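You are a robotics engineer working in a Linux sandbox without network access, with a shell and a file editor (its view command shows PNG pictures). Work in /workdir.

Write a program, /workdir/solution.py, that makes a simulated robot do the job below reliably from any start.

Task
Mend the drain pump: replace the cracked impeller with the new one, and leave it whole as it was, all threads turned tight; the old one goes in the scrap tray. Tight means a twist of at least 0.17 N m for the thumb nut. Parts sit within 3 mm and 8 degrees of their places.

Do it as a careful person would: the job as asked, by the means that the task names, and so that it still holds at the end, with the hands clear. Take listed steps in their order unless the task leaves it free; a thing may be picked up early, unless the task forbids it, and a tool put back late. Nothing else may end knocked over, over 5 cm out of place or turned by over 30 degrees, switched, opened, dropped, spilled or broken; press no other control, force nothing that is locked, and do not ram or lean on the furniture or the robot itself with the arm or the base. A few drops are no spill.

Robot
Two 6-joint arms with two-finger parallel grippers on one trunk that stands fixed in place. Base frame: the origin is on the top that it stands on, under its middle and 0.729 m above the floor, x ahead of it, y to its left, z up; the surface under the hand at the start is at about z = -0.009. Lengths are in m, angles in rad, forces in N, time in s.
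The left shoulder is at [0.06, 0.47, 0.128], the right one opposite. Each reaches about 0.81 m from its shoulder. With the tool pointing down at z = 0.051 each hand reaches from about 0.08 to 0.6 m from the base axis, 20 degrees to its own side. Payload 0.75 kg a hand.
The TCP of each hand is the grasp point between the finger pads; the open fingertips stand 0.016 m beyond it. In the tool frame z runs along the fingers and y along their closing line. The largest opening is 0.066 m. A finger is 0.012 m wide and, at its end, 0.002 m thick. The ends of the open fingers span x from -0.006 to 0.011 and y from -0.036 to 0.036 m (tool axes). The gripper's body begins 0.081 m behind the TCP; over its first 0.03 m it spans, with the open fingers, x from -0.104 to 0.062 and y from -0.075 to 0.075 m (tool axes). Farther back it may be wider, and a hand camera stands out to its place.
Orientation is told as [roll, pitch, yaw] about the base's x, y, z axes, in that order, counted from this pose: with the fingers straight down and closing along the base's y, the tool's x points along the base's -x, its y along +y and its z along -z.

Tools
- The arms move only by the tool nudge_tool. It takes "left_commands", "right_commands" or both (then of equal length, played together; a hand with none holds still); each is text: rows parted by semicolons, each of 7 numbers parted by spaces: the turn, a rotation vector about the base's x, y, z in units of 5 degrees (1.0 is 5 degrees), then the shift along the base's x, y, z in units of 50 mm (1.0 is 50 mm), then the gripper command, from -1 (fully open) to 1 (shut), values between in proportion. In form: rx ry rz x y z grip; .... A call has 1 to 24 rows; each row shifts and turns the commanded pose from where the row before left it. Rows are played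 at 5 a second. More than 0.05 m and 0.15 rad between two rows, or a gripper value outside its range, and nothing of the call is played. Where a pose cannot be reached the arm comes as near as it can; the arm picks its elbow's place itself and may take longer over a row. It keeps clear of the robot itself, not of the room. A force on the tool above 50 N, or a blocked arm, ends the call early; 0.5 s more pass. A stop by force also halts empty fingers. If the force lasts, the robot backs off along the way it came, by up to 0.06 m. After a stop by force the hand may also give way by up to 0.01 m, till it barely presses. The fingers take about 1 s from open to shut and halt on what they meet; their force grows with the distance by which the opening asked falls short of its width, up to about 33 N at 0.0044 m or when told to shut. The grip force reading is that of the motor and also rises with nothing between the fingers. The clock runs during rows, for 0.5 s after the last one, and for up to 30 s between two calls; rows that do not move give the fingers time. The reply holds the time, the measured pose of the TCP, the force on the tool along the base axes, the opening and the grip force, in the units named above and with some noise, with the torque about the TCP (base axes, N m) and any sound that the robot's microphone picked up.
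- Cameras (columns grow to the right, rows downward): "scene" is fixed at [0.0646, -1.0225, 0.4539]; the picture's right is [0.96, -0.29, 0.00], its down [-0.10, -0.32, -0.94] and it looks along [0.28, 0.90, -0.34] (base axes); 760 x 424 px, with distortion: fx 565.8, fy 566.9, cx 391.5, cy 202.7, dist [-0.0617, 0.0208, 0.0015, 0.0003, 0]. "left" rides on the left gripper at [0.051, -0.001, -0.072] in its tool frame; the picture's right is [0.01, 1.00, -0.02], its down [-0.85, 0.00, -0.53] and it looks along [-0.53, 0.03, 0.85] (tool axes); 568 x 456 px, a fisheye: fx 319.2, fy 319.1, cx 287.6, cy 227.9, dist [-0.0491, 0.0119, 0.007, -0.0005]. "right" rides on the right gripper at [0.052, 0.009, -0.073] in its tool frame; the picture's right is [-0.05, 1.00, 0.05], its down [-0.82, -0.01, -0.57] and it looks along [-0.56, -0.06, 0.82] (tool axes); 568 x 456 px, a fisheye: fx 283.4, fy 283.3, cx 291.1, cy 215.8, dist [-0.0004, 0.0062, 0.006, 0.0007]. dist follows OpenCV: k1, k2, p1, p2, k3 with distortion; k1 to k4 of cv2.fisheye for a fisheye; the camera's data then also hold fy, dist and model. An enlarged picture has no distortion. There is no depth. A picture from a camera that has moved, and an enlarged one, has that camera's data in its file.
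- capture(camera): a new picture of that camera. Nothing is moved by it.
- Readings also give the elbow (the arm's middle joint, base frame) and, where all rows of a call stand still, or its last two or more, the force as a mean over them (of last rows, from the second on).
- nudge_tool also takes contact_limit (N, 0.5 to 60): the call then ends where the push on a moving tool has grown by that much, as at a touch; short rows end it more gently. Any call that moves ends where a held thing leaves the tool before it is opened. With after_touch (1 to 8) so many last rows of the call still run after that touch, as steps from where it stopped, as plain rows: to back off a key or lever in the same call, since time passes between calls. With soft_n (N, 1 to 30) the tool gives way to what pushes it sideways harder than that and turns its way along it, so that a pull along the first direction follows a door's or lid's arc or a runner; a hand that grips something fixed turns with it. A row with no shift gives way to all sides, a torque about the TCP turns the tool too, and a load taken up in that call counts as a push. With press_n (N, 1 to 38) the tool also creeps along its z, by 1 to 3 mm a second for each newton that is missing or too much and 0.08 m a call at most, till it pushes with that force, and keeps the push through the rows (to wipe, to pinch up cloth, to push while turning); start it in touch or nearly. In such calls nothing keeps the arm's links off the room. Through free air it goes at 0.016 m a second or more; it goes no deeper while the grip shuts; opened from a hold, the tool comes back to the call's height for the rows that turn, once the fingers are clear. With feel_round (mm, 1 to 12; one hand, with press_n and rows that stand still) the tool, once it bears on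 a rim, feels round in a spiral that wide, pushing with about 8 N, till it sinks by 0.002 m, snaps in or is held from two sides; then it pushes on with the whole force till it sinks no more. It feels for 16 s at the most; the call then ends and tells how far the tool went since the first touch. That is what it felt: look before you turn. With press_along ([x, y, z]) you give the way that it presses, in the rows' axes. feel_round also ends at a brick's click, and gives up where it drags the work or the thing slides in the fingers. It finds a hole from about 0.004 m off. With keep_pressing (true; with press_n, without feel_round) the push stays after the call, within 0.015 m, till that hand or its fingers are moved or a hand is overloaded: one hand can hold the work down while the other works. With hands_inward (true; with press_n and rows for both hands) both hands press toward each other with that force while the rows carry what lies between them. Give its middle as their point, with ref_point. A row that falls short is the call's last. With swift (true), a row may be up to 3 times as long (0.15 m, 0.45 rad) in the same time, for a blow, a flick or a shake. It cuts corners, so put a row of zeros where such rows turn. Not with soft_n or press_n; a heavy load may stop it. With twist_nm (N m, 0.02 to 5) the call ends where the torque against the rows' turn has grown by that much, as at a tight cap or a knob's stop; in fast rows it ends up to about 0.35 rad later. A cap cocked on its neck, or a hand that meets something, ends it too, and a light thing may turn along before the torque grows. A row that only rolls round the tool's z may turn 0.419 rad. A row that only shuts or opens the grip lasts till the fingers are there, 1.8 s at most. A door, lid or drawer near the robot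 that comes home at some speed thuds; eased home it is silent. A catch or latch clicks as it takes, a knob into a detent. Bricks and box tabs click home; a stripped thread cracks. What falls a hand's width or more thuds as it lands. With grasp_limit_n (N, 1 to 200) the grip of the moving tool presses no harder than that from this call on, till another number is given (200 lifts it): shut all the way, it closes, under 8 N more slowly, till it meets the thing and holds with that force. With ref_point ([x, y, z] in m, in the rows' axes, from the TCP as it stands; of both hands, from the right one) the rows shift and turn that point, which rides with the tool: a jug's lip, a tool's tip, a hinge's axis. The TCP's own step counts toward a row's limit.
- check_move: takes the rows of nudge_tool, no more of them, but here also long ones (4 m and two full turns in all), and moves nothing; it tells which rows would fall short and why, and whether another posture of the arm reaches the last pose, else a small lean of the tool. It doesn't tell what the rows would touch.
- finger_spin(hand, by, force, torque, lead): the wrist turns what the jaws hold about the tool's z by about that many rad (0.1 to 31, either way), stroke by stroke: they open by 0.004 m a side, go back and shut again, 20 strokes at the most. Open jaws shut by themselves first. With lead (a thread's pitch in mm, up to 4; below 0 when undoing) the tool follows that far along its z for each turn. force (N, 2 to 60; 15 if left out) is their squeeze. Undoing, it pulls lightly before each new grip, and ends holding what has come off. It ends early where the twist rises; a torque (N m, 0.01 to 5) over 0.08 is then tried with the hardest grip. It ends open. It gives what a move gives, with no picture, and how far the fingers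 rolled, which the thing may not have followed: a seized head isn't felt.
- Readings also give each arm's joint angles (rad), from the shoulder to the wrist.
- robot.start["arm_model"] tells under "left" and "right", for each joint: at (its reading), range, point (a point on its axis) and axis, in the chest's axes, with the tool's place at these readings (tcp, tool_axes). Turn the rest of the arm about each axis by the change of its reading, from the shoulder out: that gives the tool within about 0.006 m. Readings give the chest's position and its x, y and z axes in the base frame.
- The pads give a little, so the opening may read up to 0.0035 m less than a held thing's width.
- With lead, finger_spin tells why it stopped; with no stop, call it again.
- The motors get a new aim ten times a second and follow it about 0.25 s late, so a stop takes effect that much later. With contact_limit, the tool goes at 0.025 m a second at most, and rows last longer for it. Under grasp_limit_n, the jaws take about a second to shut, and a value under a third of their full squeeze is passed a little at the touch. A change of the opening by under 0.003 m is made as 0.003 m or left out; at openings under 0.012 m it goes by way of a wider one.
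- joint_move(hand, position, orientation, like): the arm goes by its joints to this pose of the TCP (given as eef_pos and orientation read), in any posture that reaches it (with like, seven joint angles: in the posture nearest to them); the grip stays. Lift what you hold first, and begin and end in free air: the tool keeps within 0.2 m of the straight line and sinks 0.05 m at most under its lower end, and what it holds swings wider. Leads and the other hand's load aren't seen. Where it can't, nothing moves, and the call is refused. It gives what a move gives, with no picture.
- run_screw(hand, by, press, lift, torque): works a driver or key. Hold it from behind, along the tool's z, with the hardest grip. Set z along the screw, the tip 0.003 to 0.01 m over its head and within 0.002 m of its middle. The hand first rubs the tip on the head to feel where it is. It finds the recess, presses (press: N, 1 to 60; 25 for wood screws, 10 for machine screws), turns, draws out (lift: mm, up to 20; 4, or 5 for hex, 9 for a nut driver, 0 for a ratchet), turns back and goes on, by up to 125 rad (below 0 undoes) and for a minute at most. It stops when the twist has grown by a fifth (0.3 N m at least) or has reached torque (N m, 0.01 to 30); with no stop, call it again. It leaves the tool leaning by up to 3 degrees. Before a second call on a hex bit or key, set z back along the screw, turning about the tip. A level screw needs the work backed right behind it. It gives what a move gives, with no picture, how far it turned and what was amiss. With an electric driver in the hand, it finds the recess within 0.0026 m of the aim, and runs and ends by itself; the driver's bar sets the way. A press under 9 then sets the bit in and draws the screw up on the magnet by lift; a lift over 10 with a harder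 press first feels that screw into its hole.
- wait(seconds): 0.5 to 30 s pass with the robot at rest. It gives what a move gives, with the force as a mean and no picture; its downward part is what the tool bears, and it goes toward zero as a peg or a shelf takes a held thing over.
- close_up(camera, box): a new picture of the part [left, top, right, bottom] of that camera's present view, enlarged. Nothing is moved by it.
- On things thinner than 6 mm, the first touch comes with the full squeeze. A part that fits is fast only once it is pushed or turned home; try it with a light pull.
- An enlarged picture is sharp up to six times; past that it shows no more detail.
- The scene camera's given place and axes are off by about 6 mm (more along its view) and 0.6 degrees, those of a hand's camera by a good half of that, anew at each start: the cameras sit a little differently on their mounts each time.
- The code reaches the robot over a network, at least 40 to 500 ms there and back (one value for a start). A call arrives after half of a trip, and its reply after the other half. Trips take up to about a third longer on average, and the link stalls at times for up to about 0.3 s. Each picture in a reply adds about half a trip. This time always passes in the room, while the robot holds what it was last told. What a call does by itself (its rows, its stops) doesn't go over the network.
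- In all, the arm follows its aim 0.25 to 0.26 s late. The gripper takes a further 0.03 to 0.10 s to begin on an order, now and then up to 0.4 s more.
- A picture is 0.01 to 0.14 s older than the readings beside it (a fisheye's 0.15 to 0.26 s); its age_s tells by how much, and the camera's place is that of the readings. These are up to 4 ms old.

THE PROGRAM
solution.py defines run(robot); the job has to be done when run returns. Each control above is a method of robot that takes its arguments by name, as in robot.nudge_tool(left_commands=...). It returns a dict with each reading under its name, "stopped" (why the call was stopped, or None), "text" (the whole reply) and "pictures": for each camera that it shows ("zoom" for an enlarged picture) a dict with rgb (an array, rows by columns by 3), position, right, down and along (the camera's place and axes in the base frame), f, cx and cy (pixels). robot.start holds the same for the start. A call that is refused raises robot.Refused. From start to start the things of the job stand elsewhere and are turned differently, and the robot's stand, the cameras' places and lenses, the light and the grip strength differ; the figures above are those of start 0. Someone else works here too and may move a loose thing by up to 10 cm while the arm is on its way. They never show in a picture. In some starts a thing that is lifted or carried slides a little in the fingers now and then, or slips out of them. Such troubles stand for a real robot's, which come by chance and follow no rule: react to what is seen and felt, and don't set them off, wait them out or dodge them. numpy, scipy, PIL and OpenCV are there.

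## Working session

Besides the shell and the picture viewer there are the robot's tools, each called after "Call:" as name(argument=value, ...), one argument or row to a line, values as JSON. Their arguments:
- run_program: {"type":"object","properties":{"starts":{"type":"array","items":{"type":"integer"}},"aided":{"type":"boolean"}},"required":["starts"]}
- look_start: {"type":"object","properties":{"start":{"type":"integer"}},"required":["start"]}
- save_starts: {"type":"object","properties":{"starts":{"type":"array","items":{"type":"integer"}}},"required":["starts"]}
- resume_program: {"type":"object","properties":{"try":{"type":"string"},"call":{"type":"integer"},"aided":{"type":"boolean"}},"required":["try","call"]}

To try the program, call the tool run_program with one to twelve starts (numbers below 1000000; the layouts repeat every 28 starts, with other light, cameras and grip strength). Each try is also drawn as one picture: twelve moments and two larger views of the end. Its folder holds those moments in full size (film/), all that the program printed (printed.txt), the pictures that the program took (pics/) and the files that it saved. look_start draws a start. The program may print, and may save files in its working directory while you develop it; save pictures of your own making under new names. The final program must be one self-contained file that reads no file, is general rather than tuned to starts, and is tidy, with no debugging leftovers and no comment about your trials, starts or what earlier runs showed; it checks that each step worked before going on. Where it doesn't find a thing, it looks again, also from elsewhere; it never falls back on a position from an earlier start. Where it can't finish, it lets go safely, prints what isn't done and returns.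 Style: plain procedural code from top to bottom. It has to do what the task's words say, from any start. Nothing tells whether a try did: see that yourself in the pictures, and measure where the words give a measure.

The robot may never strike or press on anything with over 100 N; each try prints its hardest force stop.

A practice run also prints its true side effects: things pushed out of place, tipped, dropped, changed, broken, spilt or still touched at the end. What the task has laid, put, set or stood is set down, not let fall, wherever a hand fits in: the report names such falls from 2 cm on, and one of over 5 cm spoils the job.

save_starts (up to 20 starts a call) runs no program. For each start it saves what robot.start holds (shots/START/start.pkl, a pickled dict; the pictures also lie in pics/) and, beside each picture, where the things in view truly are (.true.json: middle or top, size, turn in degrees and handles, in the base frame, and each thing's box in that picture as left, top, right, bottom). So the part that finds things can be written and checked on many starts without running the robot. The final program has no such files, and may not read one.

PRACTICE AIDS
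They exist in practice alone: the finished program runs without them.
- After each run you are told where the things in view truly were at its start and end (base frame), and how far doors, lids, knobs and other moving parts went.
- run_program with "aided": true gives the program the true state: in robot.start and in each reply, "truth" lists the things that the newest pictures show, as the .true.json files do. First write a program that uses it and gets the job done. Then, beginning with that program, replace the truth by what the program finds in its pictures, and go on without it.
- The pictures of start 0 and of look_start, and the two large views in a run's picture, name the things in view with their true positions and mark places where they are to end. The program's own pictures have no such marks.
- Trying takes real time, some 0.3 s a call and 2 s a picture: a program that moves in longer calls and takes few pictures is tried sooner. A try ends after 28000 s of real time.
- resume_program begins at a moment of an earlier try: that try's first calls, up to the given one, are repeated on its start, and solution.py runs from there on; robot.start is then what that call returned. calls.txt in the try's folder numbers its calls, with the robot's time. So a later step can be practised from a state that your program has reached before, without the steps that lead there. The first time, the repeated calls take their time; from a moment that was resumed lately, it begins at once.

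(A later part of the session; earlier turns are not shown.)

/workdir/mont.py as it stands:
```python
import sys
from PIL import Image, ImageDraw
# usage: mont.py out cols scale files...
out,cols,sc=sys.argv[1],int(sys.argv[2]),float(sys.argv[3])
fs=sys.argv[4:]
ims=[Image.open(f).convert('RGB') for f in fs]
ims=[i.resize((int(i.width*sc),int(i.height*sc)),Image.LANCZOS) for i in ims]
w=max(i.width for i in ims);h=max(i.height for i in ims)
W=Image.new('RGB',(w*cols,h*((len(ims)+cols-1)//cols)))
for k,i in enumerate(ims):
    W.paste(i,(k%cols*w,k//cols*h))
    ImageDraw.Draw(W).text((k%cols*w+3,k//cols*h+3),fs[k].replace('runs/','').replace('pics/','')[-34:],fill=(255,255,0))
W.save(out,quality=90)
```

View /workdir/v/a.jpg

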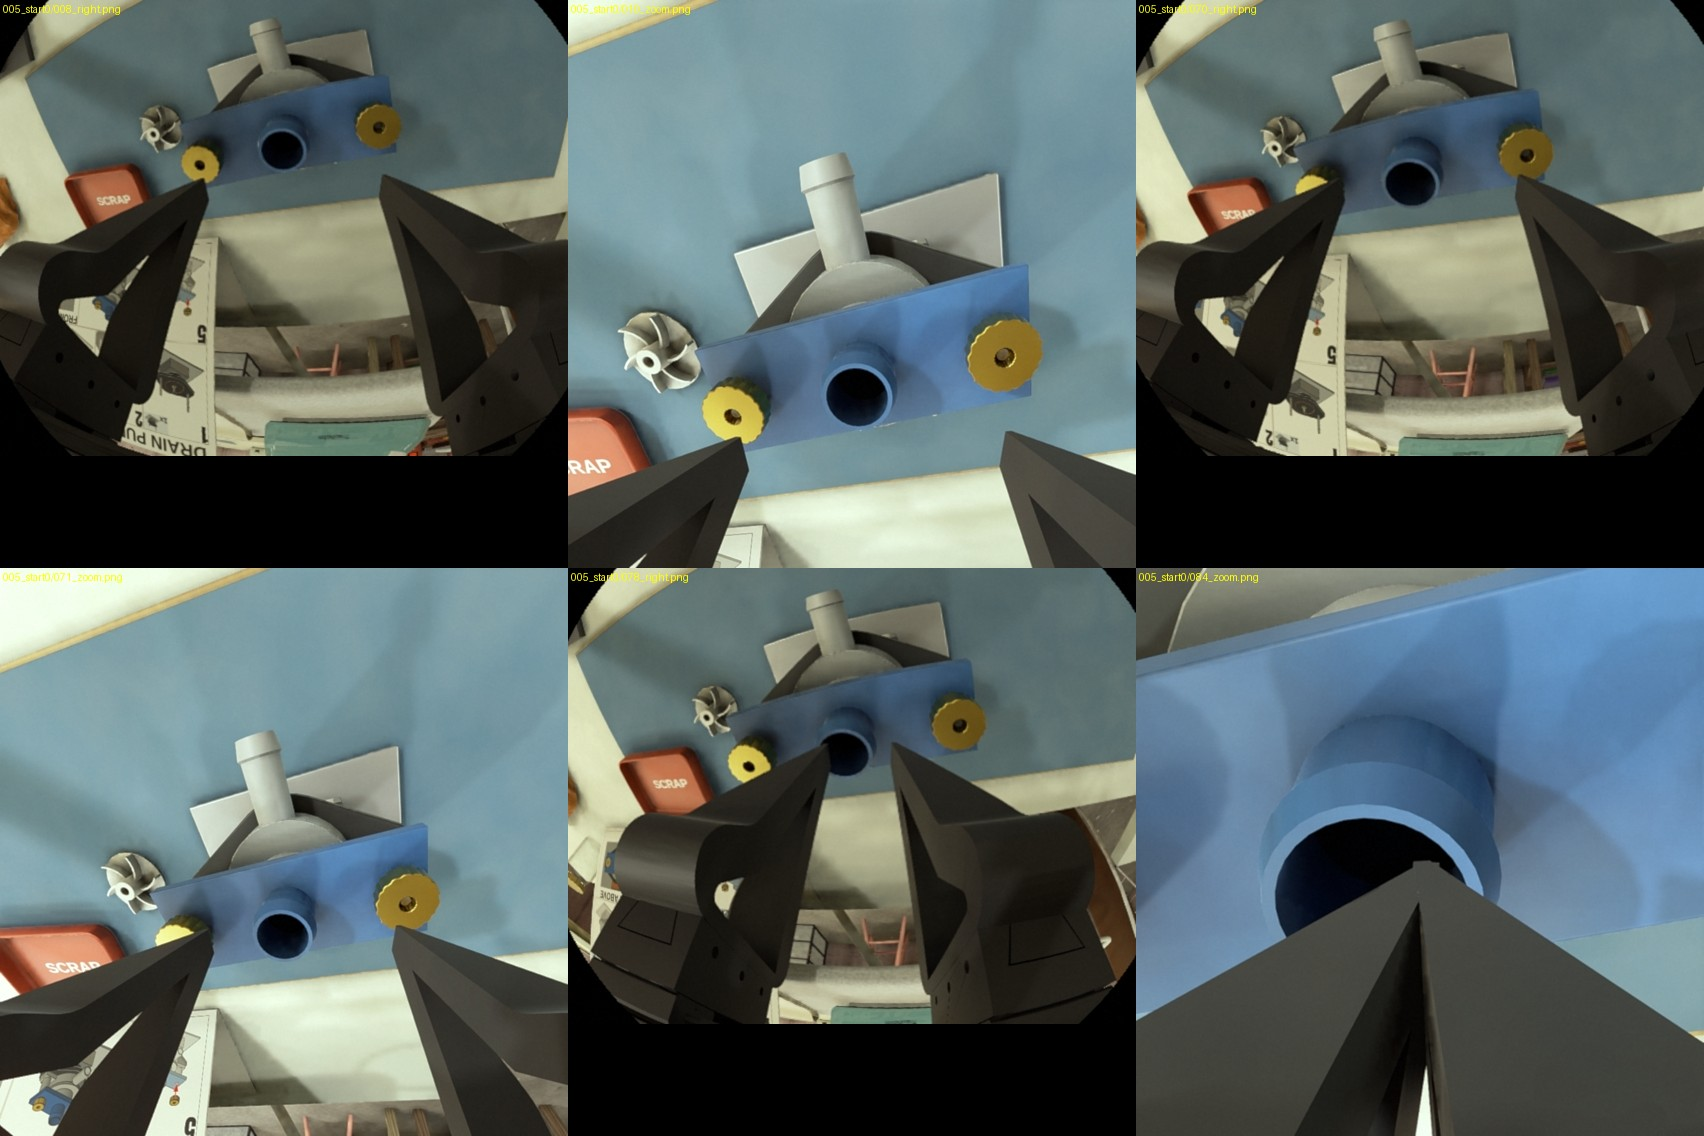

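```bash
cd /workdir; cat > cams.py <<'E'
import pickle,numpy as np
from scipy.spatial.transform import Rotation as Rot
np.set_printoptions(precision=4,suppress=True,linewidth=200)
D=np.diag([-1,1,-1.])
for s in range(0,28):
    d=pickle.load(open(f'shots/{s}/start.pkl','rb'))
    for h in('left','right'):
        p=d['pictures'][h]
        R=Rot.from_euler('xyz',d[h+'_orientation']).as_matrix()@D
        print(s,h[0],p['rgb'].shape,p['model'],p['f'],p['cx'],p['cy'],R.T@(p['position']-d[h+'_eef_pos']),R.T@p['along'],R.T@p['right'],d[h+'_finger_gap'], d['pictures']['scene']['rgb'].shape if h=='left' else d['pictures']['scene']['f'])
E
python3 cams.py; python3 mont.py v/a.jpg 4 0.75 shots/{1,2,3,5,6,7,9,11,17,19,24,26}/pics/000_right.png shots/{5,9,15,27}/pics/000_left.png
```

```text
0 l (456, 568, 3) fisheye 319.2 287.6 227.9 [ 0.0501 -0.0008 -0.072 ] [-0.5247  0.0235  0.851 ] [ 0.0106  0.9997 -0.0212] 0.066 (424, 760, 3)
0 r (456, 568, 3) fisheye 283.4 291.1 215.8 [ 0.0516  0.0084 -0.0723] [-0.5632 -0.066   0.8236] [-0.0477  0.9978  0.0473] 0.066 565.8
1 l (456, 568, 3) fisheye 307.4 279.9 228.6 [ 0.0542  0.0016 -0.0709] [-0.5426  0.0987  0.8341] [ 0.0116  0.9939 -0.1099] 0.066 (424, 760, 3)
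1 r (456, 568, 3) fisheye 269.4 272.7 217.8 [ 0.054   0.0012 -0.072 ] [-0.573   0.0121  0.8195] [-0.0585  0.9968 -0.0557] 0.066 560.2
2 l (456, 568, 3) fisheye 303.6 297.3 225.4 [ 0.0557  0.0027 -0.0735] [-0.6153  0.0256  0.7879] [ 0.0084  0.9997 -0.0257] 0.0659 (424, 760, 3)
2 r (456, 568, 3) fisheye 285.3 284.8 231.7 [ 0.0544  0.0047 -0.0696] [-0.5631 -0.0961  0.8208] [-0.1538  0.988   0.0102] 0.0659 549.2
3 l (456, 568, 3) fisheye 292.2 282.2 239.0 [ 0.0526 -0.0077 -0.0706] [-0.5287  0.0723  0.8458] [ 0.0067  0.9967 -0.081 ] 0.0659 (424, 760, 3)
3 r (456, 568, 3) fisheye 294.2 293.8 230.3 [ 0.0497 -0.0019 -0.0688] [-0.5273 -0.0537  0.848 ] [-0.0081  0.9984  0.0582] 0.0659 538.3
4 l (456, 568, 3) fisheye 284.3 291.7 232.8 [ 0.0531 -0.0032 -0.0738] [-0.535   0.075   0.8415] [ 0.1282  0.9918 -0.007 ] 0.066 (424, 760, 3)
4 r (456, 568, 3) fisheye 305.1 278.0 230.7 [ 0.0477  0.0044 -0.0729] [-0.6332 -0.0522  0.7723] [-0.0492  0.9984  0.0272] 0.066 565.8
5 l (456, 568, 3) fisheye 299.3 287.2 225.4 [ 0.0488 -0.002  -0.0746] [-0.5911 -0.0311  0.806 ] [0.0968 0.9893 0.1092] 0.0661 (424, 760, 3)
5 r (456, 568, 3) fisheye 297.0 275.4 226.0 [ 0.0537  0.0058 -0.0742] [-0.5181  0.0261  0.8548] [-0.1116  0.9889 -0.0979] 0.0661 577.2
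6 l (456, 568, 3) fisheye 313.2 279.0 230.6 [ 0.048  -0.0011 -0.0698] [-0.5555  0.1035  0.825 ] [ 0.087   0.9941 -0.0661] 0.066 (424, 760, 3)
6 r (456, 568, 3) fisheye 280.6 279.7 222.3 [ 0.0542 -0.0011 -0.0696] [-0.5041 -0.0356  0.8629] [-0.0493  0.9987  0.0123] 0.066 543.7
7 l (456, 568, 3) fisheye 313.4 283.0 224.8 [ 0.0522 -0.0015 -0.0694] [-0.6449 -0.0078  0.7643] [-0.0042  0.9999  0.0066] 0.0661 (424, 760, 3)
7 r (456, 568, 3) fisheye 296.1 281.1 230.6 [ 0.0531  0.0023 -0.0719] [-0.6096 -0.0026  0.7928] [-0.0965  0.9928 -0.071 ] 0.0661 565.8
8 l (456, 568, 3) fisheye 307.2 288.0 226.1 [ 0.0479 -0.0067 -0.0693] [-0.568   0.0482  0.8216] [-0.017   0.9974 -0.0701] 0.0661 (424, 760, 3)
8 r (456, 568, 3) fisheye 284.0 285.9 223.1 [ 0.0464  0.0019 -0.0694] [-0.5367 -0.074   0.8405] [-0.096   0.995   0.0263] 0.0661 565.8
9 l (456, 568, 3) fisheye 276.0 281.2 226.0 [ 0.0518 -0.0046 -0.0721] [-0.6224  0.0514  0.781 ] [ 0.0644  0.9978 -0.0143] 0.066 (424, 760, 3)
9 r (456, 568, 3) fisheye 298.2 280.2 241.6 [ 0.0457  0.0073 -0.0702] [-0.5842 -0.0726  0.8084] [-0.1613  0.9865 -0.028 ] 0.066 554.6
10 l (456, 568, 3) fisheye 310.8 276.3 235.3 [ 0.0471  0.0032 -0.072 ] [-0.5149  0.0247  0.8568] [-0.0324  0.9983 -0.0483] 0.0659 (424, 760, 3)
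10 r (456, 568, 3) fisheye 302.9 290.4 220.4 [ 0.0543  0.002  -0.0715] [-0.6339 -0.0357  0.7726] [-0.0362  0.9992  0.0165] 0.0659 571.5
11 l (456, 568, 3) fisheye 273.0 289.5 219.2 [ 0.0514  0.0007 -0.0736] [-0.5751 -0.0191  0.8179] [-0.0121  0.9998  0.0149] 0.066 (424, 760, 3)
11 r (456, 568, 3) fisheye 290.4 277.6 222.1 [ 0.0545  0.0062 -0.0736] [-0.5914 -0.0656  0.8037] [-0.11    0.994   0.0002] 0.066 571.5
12 l (456, 568, 3) fisheye 290.0 282.5 235.3 [ 0.049  -0.0031 -0.0724] [-0.5733  0.0794  0.8155] [ 0.1212  0.9925 -0.0114] 0.0659 (424, 760, 3)
12 r (456, 568, 3) fisheye 297.3 279.6 234.3 [ 0.0466 -0.0036 -0.0684] [-0.5941 -0.0775  0.8008] [-0.0605  0.9968  0.0516] 0.0659 543.7
13 l (456, 568, 3) fisheye 272.6 288.1 223.6 [ 0.0483 -0.0035 -0.0713] [-0.5411  0.0789  0.8373] [ 0.0372  0.9968 -0.0699] 0.0659 (424, 760, 3)
13 r (456, 568, 3) fisheye 306.0 289.4 223.2 [ 0.0536 -0.0035 -0.0703] [-0.6085  0.007   0.7934] [0.0163 0.9999 0.0036] 0.0659 554.6
14 l (456, 568, 3) fisheye 296.7 288.6 225.1 [ 0.0494 -0.0028 -0.0738] [-0.5929  0.0608  0.803 ] [0.1352 0.9905 0.0248] 0.066 (424, 760, 3)
14 r (456, 568, 3) fisheye 296.1 278.3 237.9 [ 0.0484 -0.0002 -0.0691] [-0.5522 -0.0302  0.8333] [-0.05    0.9987  0.003 ] 0.066 565.8
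15 l (456, 568, 3) fisheye 295.7 287.3 229.9 [ 0.0543 -0.0082 -0.0729] [-0.6183  0.0189  0.7857] [0.0467 0.9989 0.0127] 0.0661 (424, 760, 3)
15 r (456, 568, 3) fisheye 303.9 293.8 232.6 [ 0.0495  0.0003 -0.071 ] [-0.5645 -0.0555  0.8236] [-0.0775  0.9969  0.0141] 0.0661 577.2
16 l (456, 568, 3) fisheye 287.7 273.3 232.6 [ 0.0487 -0.0033 -0.0734] [-0.5183 -0.0135  0.855 ] [0.0745 0.9953 0.0609] 0.0659 (424, 760, 3)
16 r (456, 568, 3) fisheye 302.8 301.0 226.6 [ 0.0519 -0.0024 -0.0726] [-0.5352 -0.004   0.8448] [-0.0272  0.9995 -0.0124] 0.0659 560.2
17 l (456, 568, 3) fisheye 291.5 282.2 235.1 [ 0.045  -0.0045 -0.0697] [-0.5446 -0.0345  0.8378] [0.0741 0.9933 0.089 ] 0.0659 (424, 760, 3)
17 r (456, 568, 3) fisheye 308.1 279.8 228.9 [ 0.0492 -0.0016 -0.0704] [-0.5153  0.0066  0.8569] [ 0.007   0.9999 -0.0036] 0.0659 554.6
18 l (456, 568, 3) fisheye 284.6 285.3 236.1 [ 0.0543 -0.0024 -0.0719] [-0.6172  0.0484  0.7853] [ 0.026   0.9989 -0.041 ] 0.066 (424, 760, 3)
18 r (456, 568, 3) fisheye 297.1 301.0 227.9 [ 0.0511 -0.0031 -0.0687] [-0.6374 -0.0154  0.7703] [-0.0128  0.9999  0.0094] 0.066 549.2
19 l (456, 568, 3) fisheye 299.8 287.0 235.6 [ 0.0481 -0.0081 -0.0708] [-0.5008  0.0283  0.8651] [ 0.0313  0.9994 -0.0146] 0.0661 (424, 760, 3)
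19 r (456, 568, 3) fisheye 293.6 278.2 233.2 [ 0.048   0.006  -0.0707] [-0.6336  0.0008  0.7736] [-0.0305  0.9992 -0.026 ] 0.0661 565.8
20 l (456, 568, 3) fisheye 281.3 294.2 227.4 [ 0.0515 -0.0011 -0.0689] [-0.6349  0.0564  0.7704] [0.11   0.9938 0.0179] 0.066 (424, 760, 3)
20 r (456, 568, 3) fisheye 289.2 278.3 214.3 [ 0.0538  0.0045 -0.0712] [-0.5986 -0.0012  0.8011] [-0.114   0.99   -0.0838] 0.066 577.2
21 l (456, 568, 3) fisheye 303.8 296.3 231.6 [ 0.0499  0.0027 -0.071 ] [-0.5312 -0.0316  0.8466] [0.0294 0.998  0.0557] 0.0661 (424, 760, 3)
21 r (456, 568, 3) fisheye 292.1 273.6 226.4 [ 0.0453  0.0003 -0.0692] [-0.5364 -0.0548  0.8423] [0.011  0.9973 0.0719] 0.0661 549.2
22 l (456, 568, 3) fisheye 297.0 296.6 225.1 [ 0.0454 -0.007  -0.0685] [-0.6134  0.0476  0.7883] [0.1295 0.9906 0.0411] 0.0659 (424, 760, 3)
22 r (456, 568, 3) fisheye 280.6 285.8 230.0 [ 0.0508  0.0003 -0.0735] [-0.5154  0.0357  0.8562] [ 0.0145  0.9994 -0.033 ] 0.0659 571.5
23 l (456, 568, 3) fisheye 295.4 287.6 227.9 [ 0.0464 -0.006  -0.0681] [-0.554   0.0313  0.832 ] [ 0.0443  0.9991 -0.008 ] 0.0661 (424, 760, 3)
23 r (456, 568, 3) fisheye 286.3 287.7 232.9 [ 0.0548  0.0072 -0.074 ] [-0.563  -0.0078  0.8263] [-0.0313  0.9995 -0.0118] 0.0661 565.8
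24 l (456, 568, 3) fisheye 319.3 279.9 222.1 [ 0.0532 -0.0041 -0.0717] [-0.5396  0.0546  0.8401] [0.156  0.9871 0.036 ] 0.066 (424, 760, 3)
24 r (456, 568, 3) fisheye 277.4 282.6 225.7 [ 0.052  -0.0001 -0.0713] [-0.6337  0.012   0.7734] [-0.021   0.9992 -0.0327] 0.066 554.6
25 l (456, 568, 3) fisheye 300.8 289.6 233.4 [ 0.0533 -0.0012 -0.0701] [-0.5599 -0.0192  0.8283] [0.0358 0.9983 0.0473] 0.0659 (424, 760, 3)
25 r (456, 568, 3) fisheye 297.8 267.0 234.4 [ 0.0514  0.0018 -0.069 ] [-0.605   0.0327  0.7957] [-0.0383  0.9968 -0.0701] 0.0659 554.6
26 l (456, 568, 3) fisheye 294.7 288.7 223.5 [ 0.0569 -0.0098 -0.0743] [-0.5543  0.0319  0.8317] [-0.0182  0.9985 -0.0505] 0.0659 (424, 760, 3)
26 r (456, 568, 3) fisheye 282.1 286.7 222.1 [ 0.0548  0.0029 -0.0728] [-0.5519 -0.0108  0.8339] [-0.0748  0.9965 -0.0365] 0.0659 549.2
27 l (456, 568, 3) fisheye 292.2 274.8 224.7 [ 0.0502  0.0033 -0.0747] [-0.6423  0.0465  0.765 ] [ 0.0319  0.9989 -0.0339] 0.0659 (424, 760, 3)
27 r (456, 568, 3) fisheye 290.2 294.9 232.8 [ 0.0442  0.0051 -0.0683] [-0.5299 -0.0761  0.8447] [-0.0112  0.9965  0.0828] 0.0659 571.5
```

View /workdir/v/a.jpg

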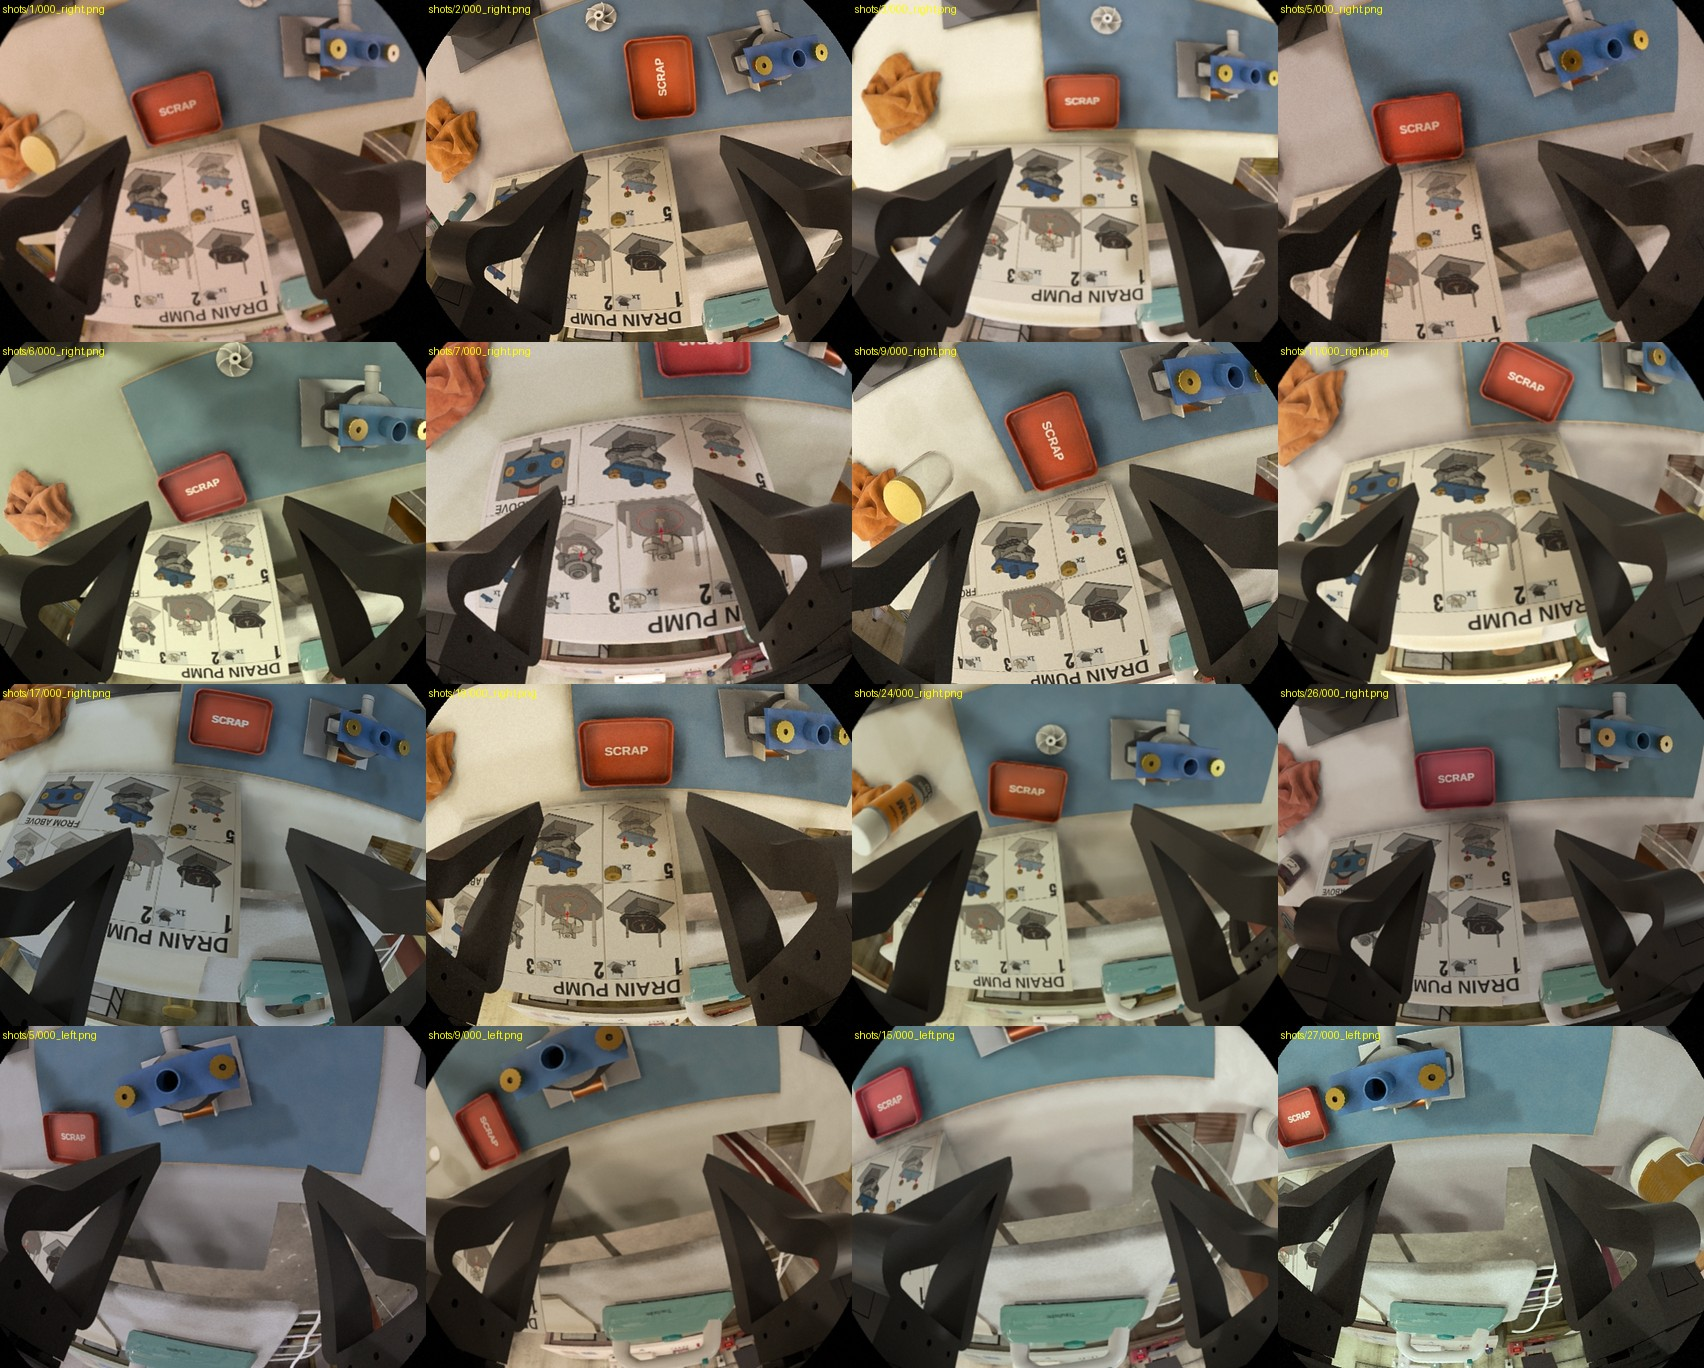

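```bash
cd /workdir; cat > solution.py <<'E'
import numpy as np, time, pickle
from scipy.spatial.transform import Rotation as Rot
def rows(d,rv=(0,0,0),g=-1,n=None,still=0):
    d=np.array(d,float);rv=np.array(rv,float)
    if n is None: n=int(max(1,np.ceil(np.linalg.norm(d)/0.03),np.ceil(np.linalg.norm(rv)/0.12)))
    r=' '.join('%.4f'%v for v in list(np.degrees(rv)/5/n)+list(d/0.05/n)+[g])
    return ';'.join([r]*n+['0 0 0 0 0 0 %.3f'%g]*still)
def show(r,h='right'):
    print(r['clock'],r[h+'_eef_pos'],r[h+'_orientation'],r[h+'_joint angles'],r[h+'_contact_force'],r[h+'_ft_torque'],r['stopped'])
def proj(p,X):
    d=np.array(X)-p['position']
    return np.array([p['cx']+p['f']*d@p['right']/(d@p['along']),p['cy']+p['f']*d@p['down']/(d@p['along'])]), d@p['along']
def run(robot):
    t0=time.time()
    T={t['name']:t for t in robot.start['truth']}
    c=np.array(T['inlet cover']['centre'])
    s=robot.start
    p=s['pictures']['scene']
    log=[]
    for X,sz in((c-[0,0,.02],0.04),(c-[0,0,.05],0.08),(T['new impeller']['centre'],0.03)):
        u,z=proj(p,X);k=sz*p['f']/z
        try: robot.close_up(camera='scene',box=[int(u[0]-k),int(u[1]-k),int(u[0]+k),int(u[1]+k)])
        except robot.Refused as e: print(e)
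    r=robot.joint_move(hand='left',position=[0.25,0.3,0.3],orientation=[0,0,0]);show(r,'left')
    rng=np.random.default_rng(0)
    for pos,o in(([c[0],c[1]-0.02,0.28],[0,0,0]),([c[0],c[1],0.22],[0,0,0]),([c[0],c[1],0.17],[0,0,0]),([c[0],c[1]-0.05,0.17],[0,0,0]),([c[0],c[1]-0.05,0.17],[0,0,1.2]),([c[0],c[1]-0.05,0.17],[0,0,2.6]),([c[0],c[1]-0.05,0.17],[0,0,-1.2]),([0.2,-0.2,0.3],[0,0,0]),([0.2,-0.2,0.3],[0,0.5,0])):
        try: r=robot.joint_move(hand='right',position=[float(v) for v in pos],orientation=o)
        except robot.Refused as e: print(e);continue
        print(pos,o);show(r)
        log.append((pos,o,{k:v for k,v in r.items() if k.startswith('right')}))
        robot.capture(camera='right')
        robot.close_up(camera='right',box=[120,60,450,230])
    print(time.time()-t0)
    pos=np.array([c[0],c[1]-0.03,0.22]);o=np.zeros(3)
    r=robot.joint_move(hand='right',position=[float(v) for v in pos],orientation=[0,0,0])
    R=Rot.identity(); p0=pos.copy()
    for i in range(60):
        a=0.008 if i<40 else 0.03
        d=p0+rng.uniform(-a,a,3)-pos; Rn=Rot.from_rotvec(rng.uniform(-a,a,3)*3); rv=(Rn*R.inv()).as_rotvec()
        r=robot.nudge_tool(right_commands=rows(d,rv,n=1 if i%2 and i<40 else 4)); pos=pos+d;R=Rn
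        log.append((pos,R.as_euler('xyz'),{k:v for k,v in r.items() if k.startswith('right')}))
    pickle.dump((s['arm_model'],log),open('log.pkl','wb'))
    print(time.time()-t0,time.time())
E
```

```text
(no output)
```

Call:
run_program(
  starts=[3,8,18,27],
  aided=true,
)

```text
start 3: the program ran to its end; ended at 95 s after 92 calls; force stops 0; side effects: none; picture: runs/006_start3/film.png
truly, at the start (base frame, m): new impeller middle [0.194, -0.264, 0.014], turned -67.0 degrees; pump housing middle [0.248, -0.057, 0.09], turned -85.0 degrees; inlet cover middle [0.264, -0.056, 0.125], turned -85.0 degrees; thumb nut middle [0.259, -0.004, 0.125], turned -85.0 degrees; thumb nut middle [0.269, -0.108, 0.125], turned -85.0 degrees; scrap top [0.344, -0.309, 0.007], turned 90.0 degrees; laundry detergent middle [0.427, 0.465, 0.135], turned -24.0 degrees; scrap tray middle [0.344, -0.309, 0.014], turned 90.0 degrees; leaflet middle [0.526, -0.416, 0.125], turned -91.0 degrees; pump motor middle [0.269, -0.055, 0.066], turned -85.0 degrees; pump repair board middle [0.265, -0.072, -0.002], turned -89.0 degrees
truly, at the end (base frame, m): new impeller middle [0.194, -0.264, 0.014], turned -67.0 degrees; pump housing middle [0.248, -0.057, 0.09], turned -85.0 degrees; inlet cover middle [0.264, -0.056, 0.125], turned -85.0 degrees; thumb nut middle [0.259, -0.004, 0.125], turned -85.0 degrees; thumb nut middle [0.269, -0.108, 0.125], turned -85.0 degrees; scrap top [0.344, -0.309, 0.007], turned 90.0 degrees; pump motor middle [0.269, -0.055, 0.066], turned -85.0 degrees; pump repair board middle [0.265, -0.072, -0.002], turned -89.0 degrees; laundry detergent middle [0.427, 0.465, 0.135], turned -24.0 degrees; scrap tray middle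 [0.344, -0.309, 0.014], turned 90.0 degrees; gloss black can middle [-0.061, -0.316, 0.087], turned -44.0 degrees; leaflet middle [0.526, -0.416, 0.125], turned -91.0 degrees
2.1 [0.2509, 0.3016, 0.2992] [0.005, 0.007, -0.003] [0.723, -0.314, 0.0, 1.66, 0.002, 1.805, 0.717] [0.9, 1.1, 1.9] [0.05, 0.03, -0.08] None
[np.float64(0.264), np.float64(-0.076), 0.28] [0, 0, 0]
3.6 [0.2634, -0.0778, 0.2719] [-0.021, 0.016, 0.005] [1.091, 0.349, 0.0, 0.944, 0.005, 1.874, 1.086] [-2.7, -6.4, -4.0] [-0.04, 0.02, 0.07] None
[np.float64(0.264), np.float64(-0.056), 0.22] [0, 0, 0]
4.9 [0.2656, -0.0568, 0.2171] [-0.007, 0.009, 0.002] [1.107, 0.375, 0.0, 1.091, 0.005, 1.686, 1.105] [1.2, 0.9, 1.7] [-0.04, 0.0, 0.08] None
[np.float64(0.264), np.float64(-0.056), 0.17] [0, 0, 0]
6.2 [0.2657, -0.0571, 0.1654] [-0.011, 0.01, 0.0] [1.107, 0.375, 0.0, 1.265, 0.005, 1.517, 1.107] [1.4, 1.6, 2.0] [0.01, 0.02, 0.06] None
[np.float64(0.264), np.float64(-0.10600000000000001), 0.17] [0, 0, 0]
7.6 [0.2631, -0.1041, 0.1585] [-0.024, 0.019, -0.002] [1.061, 0.237, 0.0, 1.494, 0.005, 1.442, 1.061] [2.1, 5.0, 1.6] [-0.01, 0.05, -0.08] None
[np.float64(0.264), np.float64(-0.10600000000000001), 0.17] [0, 0, 1.2]
9.6 [0.2629, -0.1057, 0.1581] [0.007, 0.032, 1.194] [1.061, 0.234, 0.0, 1.497, 0.002, 1.442, -0.133] [1.6, 3.6, -0.1] [0.04, -0.03, -0.08] None
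[np.float64(0.264), np.float64(-0.10600000000000001), 0.17] [0, 0, 2.6]
11.8 [0.264, -0.1055, 0.1582] [0.028, 0.004, 2.588] [1.061, 0.232, 0.0, 1.501, -0.003, 1.436, -1.527] [2.4, 4.6, 0.0] [0.05, 0.0, -0.03] None
[np.float64(0.264), np.float64(-0.10600000000000001), 0.17] [0, 0, -1.2]
15.7 [0.2633, -0.1062, 0.1582] [-0.024, -0.021, -1.192] [1.061, 0.232, 0.0, 1.501, 0.0, 1.44, 2.253] [0.7, 1.4, -0.6] [0.03, -0.03, 0.04] None
[0.2, -0.2, 0.3] [0, 0, 0]
17.7 [0.2027, -0.1976, 0.2936] [-0.012, 0.007, -0.011] [1.087, -0.141, 0.0, 1.511, 0.002, 1.787, 1.096] [1.3, 4.1, 3.3] [0.04, -0.01, -0.02] None
[0.2, -0.2, 0.3] [0, 0.5, 0]
19.3 [0.1991, -0.201, 0.2939] [-0.026, 0.506, -0.012] [0.857, 0.014, 0.0, 1.419, 0.408, 2.037, 0.988] [-3.2, -1.7, -3.2] [0.0, -0.08, -0.06] None
26.50689959526062
81.24257445335388 1799133347.083084

start 8: the program ran to its end; ended at 110 s after 92 calls; force stops 0; side effects: none; picture: runs/006_start8/film.png
truly, at the start (base frame, m): new impeller middle [0.17, -0.252, 0.018], turned -171.0 degrees; pump housing middle [0.227, -0.027, 0.089], turned -87.0 degrees; inlet cover middle [0.243, -0.026, 0.122], turned -87.0 degrees; thumb nut middle [0.241, 0.023, 0.122], turned -87.0 degrees; thumb nut middle [0.246, -0.075, 0.122], turned -87.0 degrees; scrap top [0.289, -0.284, 0.011], turned 92.0 degrees; pump motor middle [0.248, -0.026, 0.067], turned -87.0 degrees; pump repair board middle [0.235, -0.043, 0.001], turned -92.0 degrees; scrap tray middle [0.289, -0.284, 0.018], turned 92.0 degrees; leaflet middle [0.471, -0.43, 0.128], turned -94.0 degrees; cream pillowcase middle [0.715, -0.447, 0.159], its own corners [[0.605, -0.259, 0.156], [0.605, -0.266, 0.158], [0.603, -0.265, 0.159], [0.612, -0.261, 0.16]],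 28% lying open
truly, at the end (base frame, m): new impeller middle [0.17, -0.252, 0.018], turned -171.0 degrees; pump housing middle [0.227, -0.027, 0.089], turned -87.0 degrees; inlet cover middle [0.243, -0.026, 0.122], turned -87.0 degrees; thumb nut middle [0.241, 0.023, 0.122], turned -87.0 degrees; thumb nut middle [0.246, -0.075, 0.122], turned -87.0 degrees; scrap top [0.289, -0.284, 0.011], turned 92.0 degrees; pump motor middle [0.248, -0.026, 0.067], turned -87.0 degrees; pump repair board middle [0.235, -0.043, 0.001], turned -92.0 degrees; scrap tray middle [0.289, -0.284, 0.018], turned 92.0 degrees; washing soda box middle [0.416, 0.464, 0.091], turned 22.0 degrees
3.2 [0.2507, 0.2973, 0.296] [0.016, 0.014, 0.003] [0.737, -0.3, 0.0, 1.656, -0.002, 1.805, 0.74] [2.3, -2.3, 3.4] [0.0, 0.02, 0.08] None
[np.float64(0.243), np.float64(-0.046), 0.28] [0, 0, 0]
5.0 [0.2439, -0.047, 0.2712] [-0.023, 0.014, 0.004] [1.159, 0.443, 0.0, 0.796, 0.005, 1.929, 1.155] [-2.8, -6.8, -5.0] [0.05, 0.0, 0.04] None
[np.float64(0.243), np.float64(-0.026), 0.22] [0, 0, 0]
6.9 [0.2453, -0.0269, 0.2162] [-0.011, 0.005, 0.0] [1.175, 0.459, 0.0, 0.962, 0.002, 1.733, 1.175] [1.2, 0.9, 1.9] [0.0, 0.03, 0.07] None
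[np.float64(0.243), np.float64(-0.026), 0.17] [0, 0, 0]
8.9 [0.2457, -0.0266, 0.1585] [-0.024, 0.011, -0.002] [1.175, 0.459, 0.0, 1.154, 0.002, 1.555, 1.176] [1.8, 3.9, 0.7] [0.03, 0.02, 0.05] None
[np.float64(0.243), np.float64(-0.076), 0.17] [0, 0, 0]
10.9 [0.2411, -0.0743, 0.1567] [-0.028, 0.012, 0.0] [1.141, 0.295, 0.0, 1.414, 0.0, 1.464, 1.141] [2.0, 6.2, 1.2] [-0.01, 0.02, -0.06] None
[np.float64(0.243), np.float64(-0.076), 0.17] [0, 0, 1.2]
13.5 [0.2414, -0.0753, 0.1568] [0.0, 0.03, 1.199] [1.141, 0.291, 0.0, 1.419, -0.002, 1.461, -0.058] [2.8, 5.6, 0.9] [0.02, 0.03, -0.07] None
[np.float64(0.243), np.float64(-0.076), 0.17] [0, 0, 2.6]
16.2 [0.2409, -0.0765, 0.1571] [0.035, 0.005, 2.6] [1.14, 0.291, 0.0, 1.419, -0.002, 1.466, -1.461] [0.9, -0.1, -1.8] [0.06, 0.0, -0.06] None
[np.float64(0.243), np.float64(-0.076), 0.17] [0, 0, -1.2]
20.7 [0.2404, -0.0754, 0.157] [-0.025, -0.02, -1.185] [1.14, 0.29, 0.0, 1.421, 0.003, 1.461, 2.323] [0.9, 3.5, 0.6] [0.06, -0.06, 0.04] None
[0.2, -0.2, 0.3] [0, 0, 0]
23.4 [0.2001, -0.1958, 0.2939] [-0.016, 0.009, 0.002] [1.098, -0.138, 0.0, 1.506, 0.002, 1.792, 1.096] [2.0, 3.9, 2.5] [0.04, -0.02, -0.03] None
[0.2, -0.2, 0.3] [0, 0.5, 0]
25.5 [0.1991, -0.2004, 0.2939] [-0.021, 0.506, -0.01] [0.857, 0.014, 0.0, 1.419, 0.41, 2.035, 0.986] [-3.4, -2.5, -3.6] [0.01, -0.07, -0.08] None
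31.255943298339844
92.87549591064453 1799133358.705122

start 18: the program ran to its end; ended at 91 s after 92 calls; force stops 0; side effects: none; picture: runs/006_start18/film.png
truly, at the start (base frame, m): new impeller middle [0.203, -0.251, 0.015], turned -41.0 degrees; pump housing middle [0.222, -0.036, 0.088], turned -85.0 degrees; inlet cover middle [0.238, -0.035, 0.122], turned -85.0 degrees; thumb nut middle [0.233, 0.015, 0.122], turned -85.0 degrees; thumb nut middle [0.242, -0.085, 0.122], turned -85.0 degrees; scrap top [0.328, -0.277, 0.008], turned 94.0 degrees; pump motor middle [0.243, -0.034, 0.065], turned -85.0 degrees; pump repair board middle [0.226, -0.031, -0.002], turned -84.0 degrees; scrap tray middle [0.328, -0.277, 0.015], turned 94.0 degrees; leaflet middle [0.513, -0.387, 0.125], turned -84.0 degrees; iron heat dial middle [0.723, 0.027, 0.233], turned to 0.0 degrees (shut 0.0, open 270.0); iron middle [0.721, 0.042, 0.229], turned -84.0 degrees
truly, at the end (base frame, m): new impeller middle [0.203, -0.251, 0.015], turned -41.0 degrees; pump housing middle [0.222, -0.036, 0.088], turned -85.0 degrees; inlet cover middle [0.238, -0.035, 0.122], turned -85.0 degrees; thumb nut middle [0.233, 0.015, 0.122], turned -85.0 degrees; thumb nut middle [0.242, -0.085, 0.122], turned -85.0 degrees; scrap top [0.328, -0.277, 0.008], turned 94.0 degrees; pump motor middle [0.243, -0.034, 0.065], turned -85.0 degrees; pump repair board middle [0.226, -0.031, -0.002], turned -84.0 degrees; scrap tray middle [0.328, -0.277, 0.015], turned 94.0 degrees
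truly, parts that move: iron heat dial turns from 0 (shut) to 270 (open) degrees: 0 at the start, 0 to 0 on the way, 0 at the end
2.3 [0.25, 0.2972, 0.2967] [0.01, 0.01, -0.005] [0.738, -0.304, 0.0, 1.66, -0.002, 1.801, 0.733] [2.8, -2.3, 3.2] [-0.02, 0.03, 0.04] None
[np.float64(0.238), np.float64(-0.05500000000000001), 0.28] [0, 0, 0]
3.7 [0.2376, -0.0555, 0.2715] [-0.028, 0.01, 0.009] [1.166, 0.396, 0.0, 0.873, -0.002, 1.904, 1.155] [-2.2, -6.2, -3.8] [0.02, -0.04, 0.01] None
[np.float64(0.238), np.float64(-0.035), 0.22] [0, 0, 0]
4.9 [0.2398, -0.0355, 0.2162] [-0.011, 0.003, -0.002] [1.18, 0.412, 0.0, 1.035, 0.0, 1.705, 1.18] [-0.5, 1.7, 1.1] [-0.05, 0.02, 0.04] None
[np.float64(0.238), np.float64(-0.035), 0.17] [0, 0, 0]
6.1 [0.2402, -0.0355, 0.1624] [-0.017, 0.005, -0.002] [1.178, 0.412, 0.0, 1.215, 0.0, 1.534, 1.18] [2.2, 3.1, 1.3] [-0.06, -0.03, 0.07] None
[np.float64(0.238), np.float64(-0.085), 0.17] [0, 0, 0]
7.3 [0.2375, -0.0837, 0.1583] [-0.028, 0.012, -0.004] [1.14, 0.26, 0.0, 1.461, 0.0, 1.45, 1.141] [2.5, 5.5, 1.2] [-0.07, 0.02, -0.05] None
[np.float64(0.238), np.float64(-0.085), 0.17] [0, 0, 1.2]
9.2 [0.238, -0.0845, 0.1574] [-0.002, 0.03, 1.192] [1.14, 0.258, 0.0, 1.466, -0.003, 1.449, -0.052] [3.3, 7.0, 1.1] [-0.02, 0.04, -0.04] None
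[np.float64(0.238), np.float64(-0.085), 0.17] [0, 0, 2.6]
11.2 [0.2379, -0.0848, 0.1579] [0.03, 0.005, 2.59] [1.14, 0.257, 0.0, 1.466, -0.003, 1.449, -1.452] [2.5, 4.6, 1.6] [-0.02, 0.09, -0.08] None
[np.float64(0.238), np.float64(-0.085), 0.17] [0, 0, -1.2]
14.9 [0.2373, -0.0851, 0.1579] [-0.021, -0.021, -1.19] [1.14, 0.255, 0.0, 1.468, 0.0, 1.449, 2.328] [1.6, 4.6, 1.1] [-0.07, 0.03, 0.02] None
[0.2, -0.2, 0.3] [0, 0, 0]
16.8 [0.2004, -0.1964, 0.2944] [-0.015, 0.009, -0.005] [1.096, -0.14, 0.0, 1.506, 0.002, 1.792, 1.101] [1.6, 4.9, 2.0] [0.09, -0.06, -0.05] None
[0.2, -0.2, 0.3] [0, 0.5, 0]
18.2 [0.1991, -0.2009, 0.2937] [-0.024, 0.503, -0.016] [0.859, 0.012, 0.0, 1.421, 0.407, 2.033, 0.99] [-4.4, -3.5, -3.5] [-0.02, -0.07, -0.05] None
25.80605983734131
79.33585596084595 1799133327.2544844

start 27: the program ran to its end; ended at 100 s after 92 calls; force stops 0; side effects: none; picture: runs/006_start27/film.png
truly, at the start (base frame, m): new impeller middle [0.136, -0.065, 0.022], turned -6.0 degrees; pump housing middle [0.245, -0.012, 0.098], turned -88.0 degrees; inlet cover middle [0.261, -0.012, 0.133], turned -88.0 degrees; thumb nut middle [0.26, 0.04, 0.133], turned -88.0 degrees; thumb nut middle [0.263, -0.064, 0.133], turned -88.0 degrees; scrap top [0.301, -0.246, 0.015], turned 90.0 degrees; pump motor middle [0.266, -0.012, 0.074], turned -88.0 degrees; scrap tray middle [0.301, -0.246, 0.022], turned 90.0 degrees; pump repair board middle [0.26, -0.022, 0.005], turned -90.0 degrees; leaflet middle [0.518, -0.389, 0.132], turned -89.0 degrees
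truly, at the end (base frame, m): new impeller middle [0.136, -0.065, 0.022], turned -6.0 degrees; pump housing middle [0.264, -0.007, 0.098], turned -61.0 degrees; inlet cover middle [0.279, 0.001, 0.133], turned -61.0 degrees; thumb nut middle [0.254, 0.046, 0.133], turned -61.0 degrees; thumb nut middle [0.304, -0.045, 0.133], turned -61.0 degrees; scrap top [0.301, -0.246, 0.015], turned 90.0 degrees; pump motor middle [0.283, 0.003, 0.074], turned -61.0 degrees; pump repair board middle [0.26, -0.022, 0.005], turned -90.0 degrees; scrap tray middle [0.301, -0.246, 0.022], turned 90.0 degrees; bleach jug middle [0.441, 0.498, 0.145], turned 149.0 degrees
2.4 [0.2507, 0.2974, 0.2962] [0.014, 0.016, 0.0] [0.737, -0.3, 0.0, 1.658, 0.0, 1.805, 0.737] [2.2, -2.4, 3.4] [0.04, 0.06, 0.06] None
[np.float64(0.261), np.float64(-0.032), 0.28] [0, 0, 0]
4.2 [0.2633, -0.0332, 0.2718] [-0.021, 0.009, -0.002] [1.136, 0.576, 0.0, 0.565, 0.0, 2.021, 1.136] [-3.5, -8.8, -4.9] [0.02, -0.03, 0.03] None
[np.float64(0.261), np.float64(-0.012), 0.22] [0, 0, 0]
5.8 [0.2644, -0.0119, 0.2103] [-0.019, 0.007, -0.004] [1.152, 0.571, 0.0, 0.794, 0.0, 1.799, 1.154] [1.9, 4.3, 2.5] [-0.06, 0.01, 0.05] None
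[np.float64(0.261), np.float64(-0.012), 0.17] [0, 0, 0]
7.3 [0.2638, -0.0126, 0.1521] [-0.035, 0.014, -0.003] [1.152, 0.553, 0.0, 1.019, 0.0, 1.607, 1.154] [4.3, 7.0, 1.8] [-0.02, 0.04, 0.07] None
[np.float64(0.261), np.float64(-0.062), 0.17] [0, 0, 0]
9.0 [0.2532, -0.0546, 0.1551] [-0.021, 0.018, 0.011] [1.133, 0.374, 0.0, 1.3, 0.007, 1.494, 1.121] [2.5, 11.1, -0.2] [-0.09, 0.01, -0.02] None
[np.float64(0.261), np.float64(-0.062), 0.17] [0, 0, 1.2]
11.2 [0.2613, -0.0661, 0.1554] [-0.005, 0.047, 1.185] [1.112, 0.365, 0.0, 1.314, -0.009, 1.51, -0.073] [0.1, -2.2, 1.1] [0.02, -0.06, -0.27] None
[np.float64(0.261), np.float64(-0.062), 0.17] [0, 0, 2.6]
13.6 [0.2627, -0.0641, 0.1552] [0.035, 0.007, 2.587] [1.11, 0.363, 0.0, 1.314, -0.005, 1.497, -1.477] [2.1, 3.1, -0.9] [-0.05, 0.06, -0.08] None
[np.float64(0.261), np.float64(-0.062), 0.17] [0, 0, -1.2]
17.6 [0.2624, -0.0637, 0.1552] [-0.022, -0.024, -1.199] [1.11, 0.363, 0.0, 1.314, -0.002, 1.496, 2.309] [1.8, 1.8, -1.0] [0.02, 0.01, 0.01] None
[0.2, -0.2, 0.3] [0, 0, 0]
19.9 [0.2001, -0.1961, 0.2938] [-0.016, 0.005, -0.007] [1.1, -0.141, 0.0, 1.51, -0.002, 1.789, 1.105] [1.4, 4.0, 2.1] [0.04, -0.02, -0.11] None
[0.2, -0.2, 0.3] [0, 0.5, 0]
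21.7 [0.1997, -0.2009, 0.2936] [-0.026, 0.504, -0.014] [0.857, 0.014, 0.0, 1.419, 0.407, 2.035, 0.988] [-3.2, -2.7, -2.5] [0.0, -0.04, -0.07] None
42.04600691795349
99.67332220077515 1799133352.349071
```

```bash
cd /workdir; ls runs; cat runs/006_start3/printed.txt; tail -qn1 runs/006*/printed.txt
```

```text
003_start10
003_start5
004_start10
004_start5
005_start0
006_start18
006_start27
006_start3
006_start8
2.1 [0.2509, 0.3016, 0.2992] [0.005, 0.007, -0.003] [0.723, -0.314, 0.0, 1.66, 0.002, 1.805, 0.717] [0.9, 1.1, 1.9] [0.05, 0.03, -0.08] None
[np.float64(0.264), np.float64(-0.076), 0.28] [0, 0, 0]
3.6 [0.2634, -0.0778, 0.2719] [-0.021, 0.016, 0.005] [1.091, 0.349, 0.0, 0.944, 0.005, 1.874, 1.086] [-2.7, -6.4, -4.0] [-0.04, 0.02, 0.07] None
[np.float64(0.264), np.float64(-0.056), 0.22] [0, 0, 0]
4.9 [0.2656, -0.0568, 0.2171] [-0.007, 0.009, 0.002] [1.107, 0.375, 0.0, 1.091, 0.005, 1.686, 1.105] [1.2, 0.9, 1.7] [-0.04, 0.0, 0.08] None
[np.float64(0.264), np.float64(-0.056), 0.17] [0, 0, 0]
6.2 [0.2657, -0.0571, 0.1654] [-0.011, 0.01, 0.0] [1.107, 0.375, 0.0, 1.265, 0.005, 1.517, 1.107] [1.4, 1.6, 2.0] [0.01, 0.02, 0.06] None
[np.float64(0.264), np.float64(-0.10600000000000001), 0.17] [0, 0, 0]
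7.6 [0.2631, -0.1041, 0.1585] [-0.024, 0.019, -0.002] [1.061, 0.237, 0.0, 1.494, 0.005, 1.442, 1.061] [2.1, 5.0, 1.6] [-0.01, 0.05, -0.08] None
[np.float64(0.264), np.float64(-0.10600000000000001), 0.17] [0, 0, 1.2]
9.6 [0.2629, -0.1057, 0.1581] [0.007, 0.032, 1.194] [1.061, 0.234, 0.0, 1.497, 0.002, 1.442, -0.133] [1.6, 3.6, -0.1] [0.04, -0.03, -0.08] None
[np.float64(0.264), np.float64(-0.10600000000000001), 0.17] [0, 0, 2.6]
11.8 [0.264, -0.1055, 0.1582] [0.028, 0.004, 2.588] [1.061, 0.232, 0.0, 1.501, -0.003, 1.436, -1.527] [2.4, 4.6, 0.0] [0.05, 0.0, -0.03] None
[np.float64(0.264), np.float64(-0.10600000000000001), 0.17] [0, 0, -1.2]
15.7 [0.2633, -0.1062, 0.1582] [-0.024, -0.021, -1.192] [1.061, 0.232, 0.0, 1.501, 0.0, 1.44, 2.253] [0.7, 1.4, -0.6] [0.03, -0.03, 0.04] None
[0.2, -0.2, 0.3] [0, 0, 0]
17.7 [0.2027, -0.1976, 0.2936] [-0.012, 0.007, -0.011] [1.087, -0.141, 0.0, 1.511, 0.002, 1.787, 1.096] [1.3, 4.1, 3.3] [0.04, -0.01, -0.02] None
[0.2, -0.2, 0.3] [0, 0.5, 0]
19.3 [0.1991, -0.201, 0.2939] [-0.026, 0.506, -0.012] [0.857, 0.014, 0.0, 1.419, 0.408, 2.037, 0.988] [-3.2, -1.7, -3.2] [0.0, -0.08, -0.06] None
26.50689959526062
81.24257445335388 1799133347.083084
79.33585596084595 1799133327.2544844
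99.67332220077515 1799133352.349071
81.24257445335388 1799133347.083084
92.87549591064453 1799133358.705122
```

```bash
cd /workdir; ls runs/006_start8 runs/006_start8/pics | grep -v json | tr '\n' ' '; python3 mont.py v/a.jpg 2 1 runs/006_start{8,18,27}/pics/00[12]_zoom.png
```

```text
runs/006_start8: calls.txt film film.png log.pkl pics printed.txt solution.py  runs/006_start8/pics: 000_left.png 000_right.png 000_scene.png 001_zoom.png 002_zoom.png 003_zoom.png 007_right.png 008_zoom.png 010_right.png 011_zoom.png 013_right.png 014_zoom.png 017_right.png 018_zoom.png 020_right.png 021_zoom.png 024_right.png 025_zoom.png 027_right.png 028_zoom.png 031_right.png 032_zoom.png 034_right.png 035_zoom.png 
```

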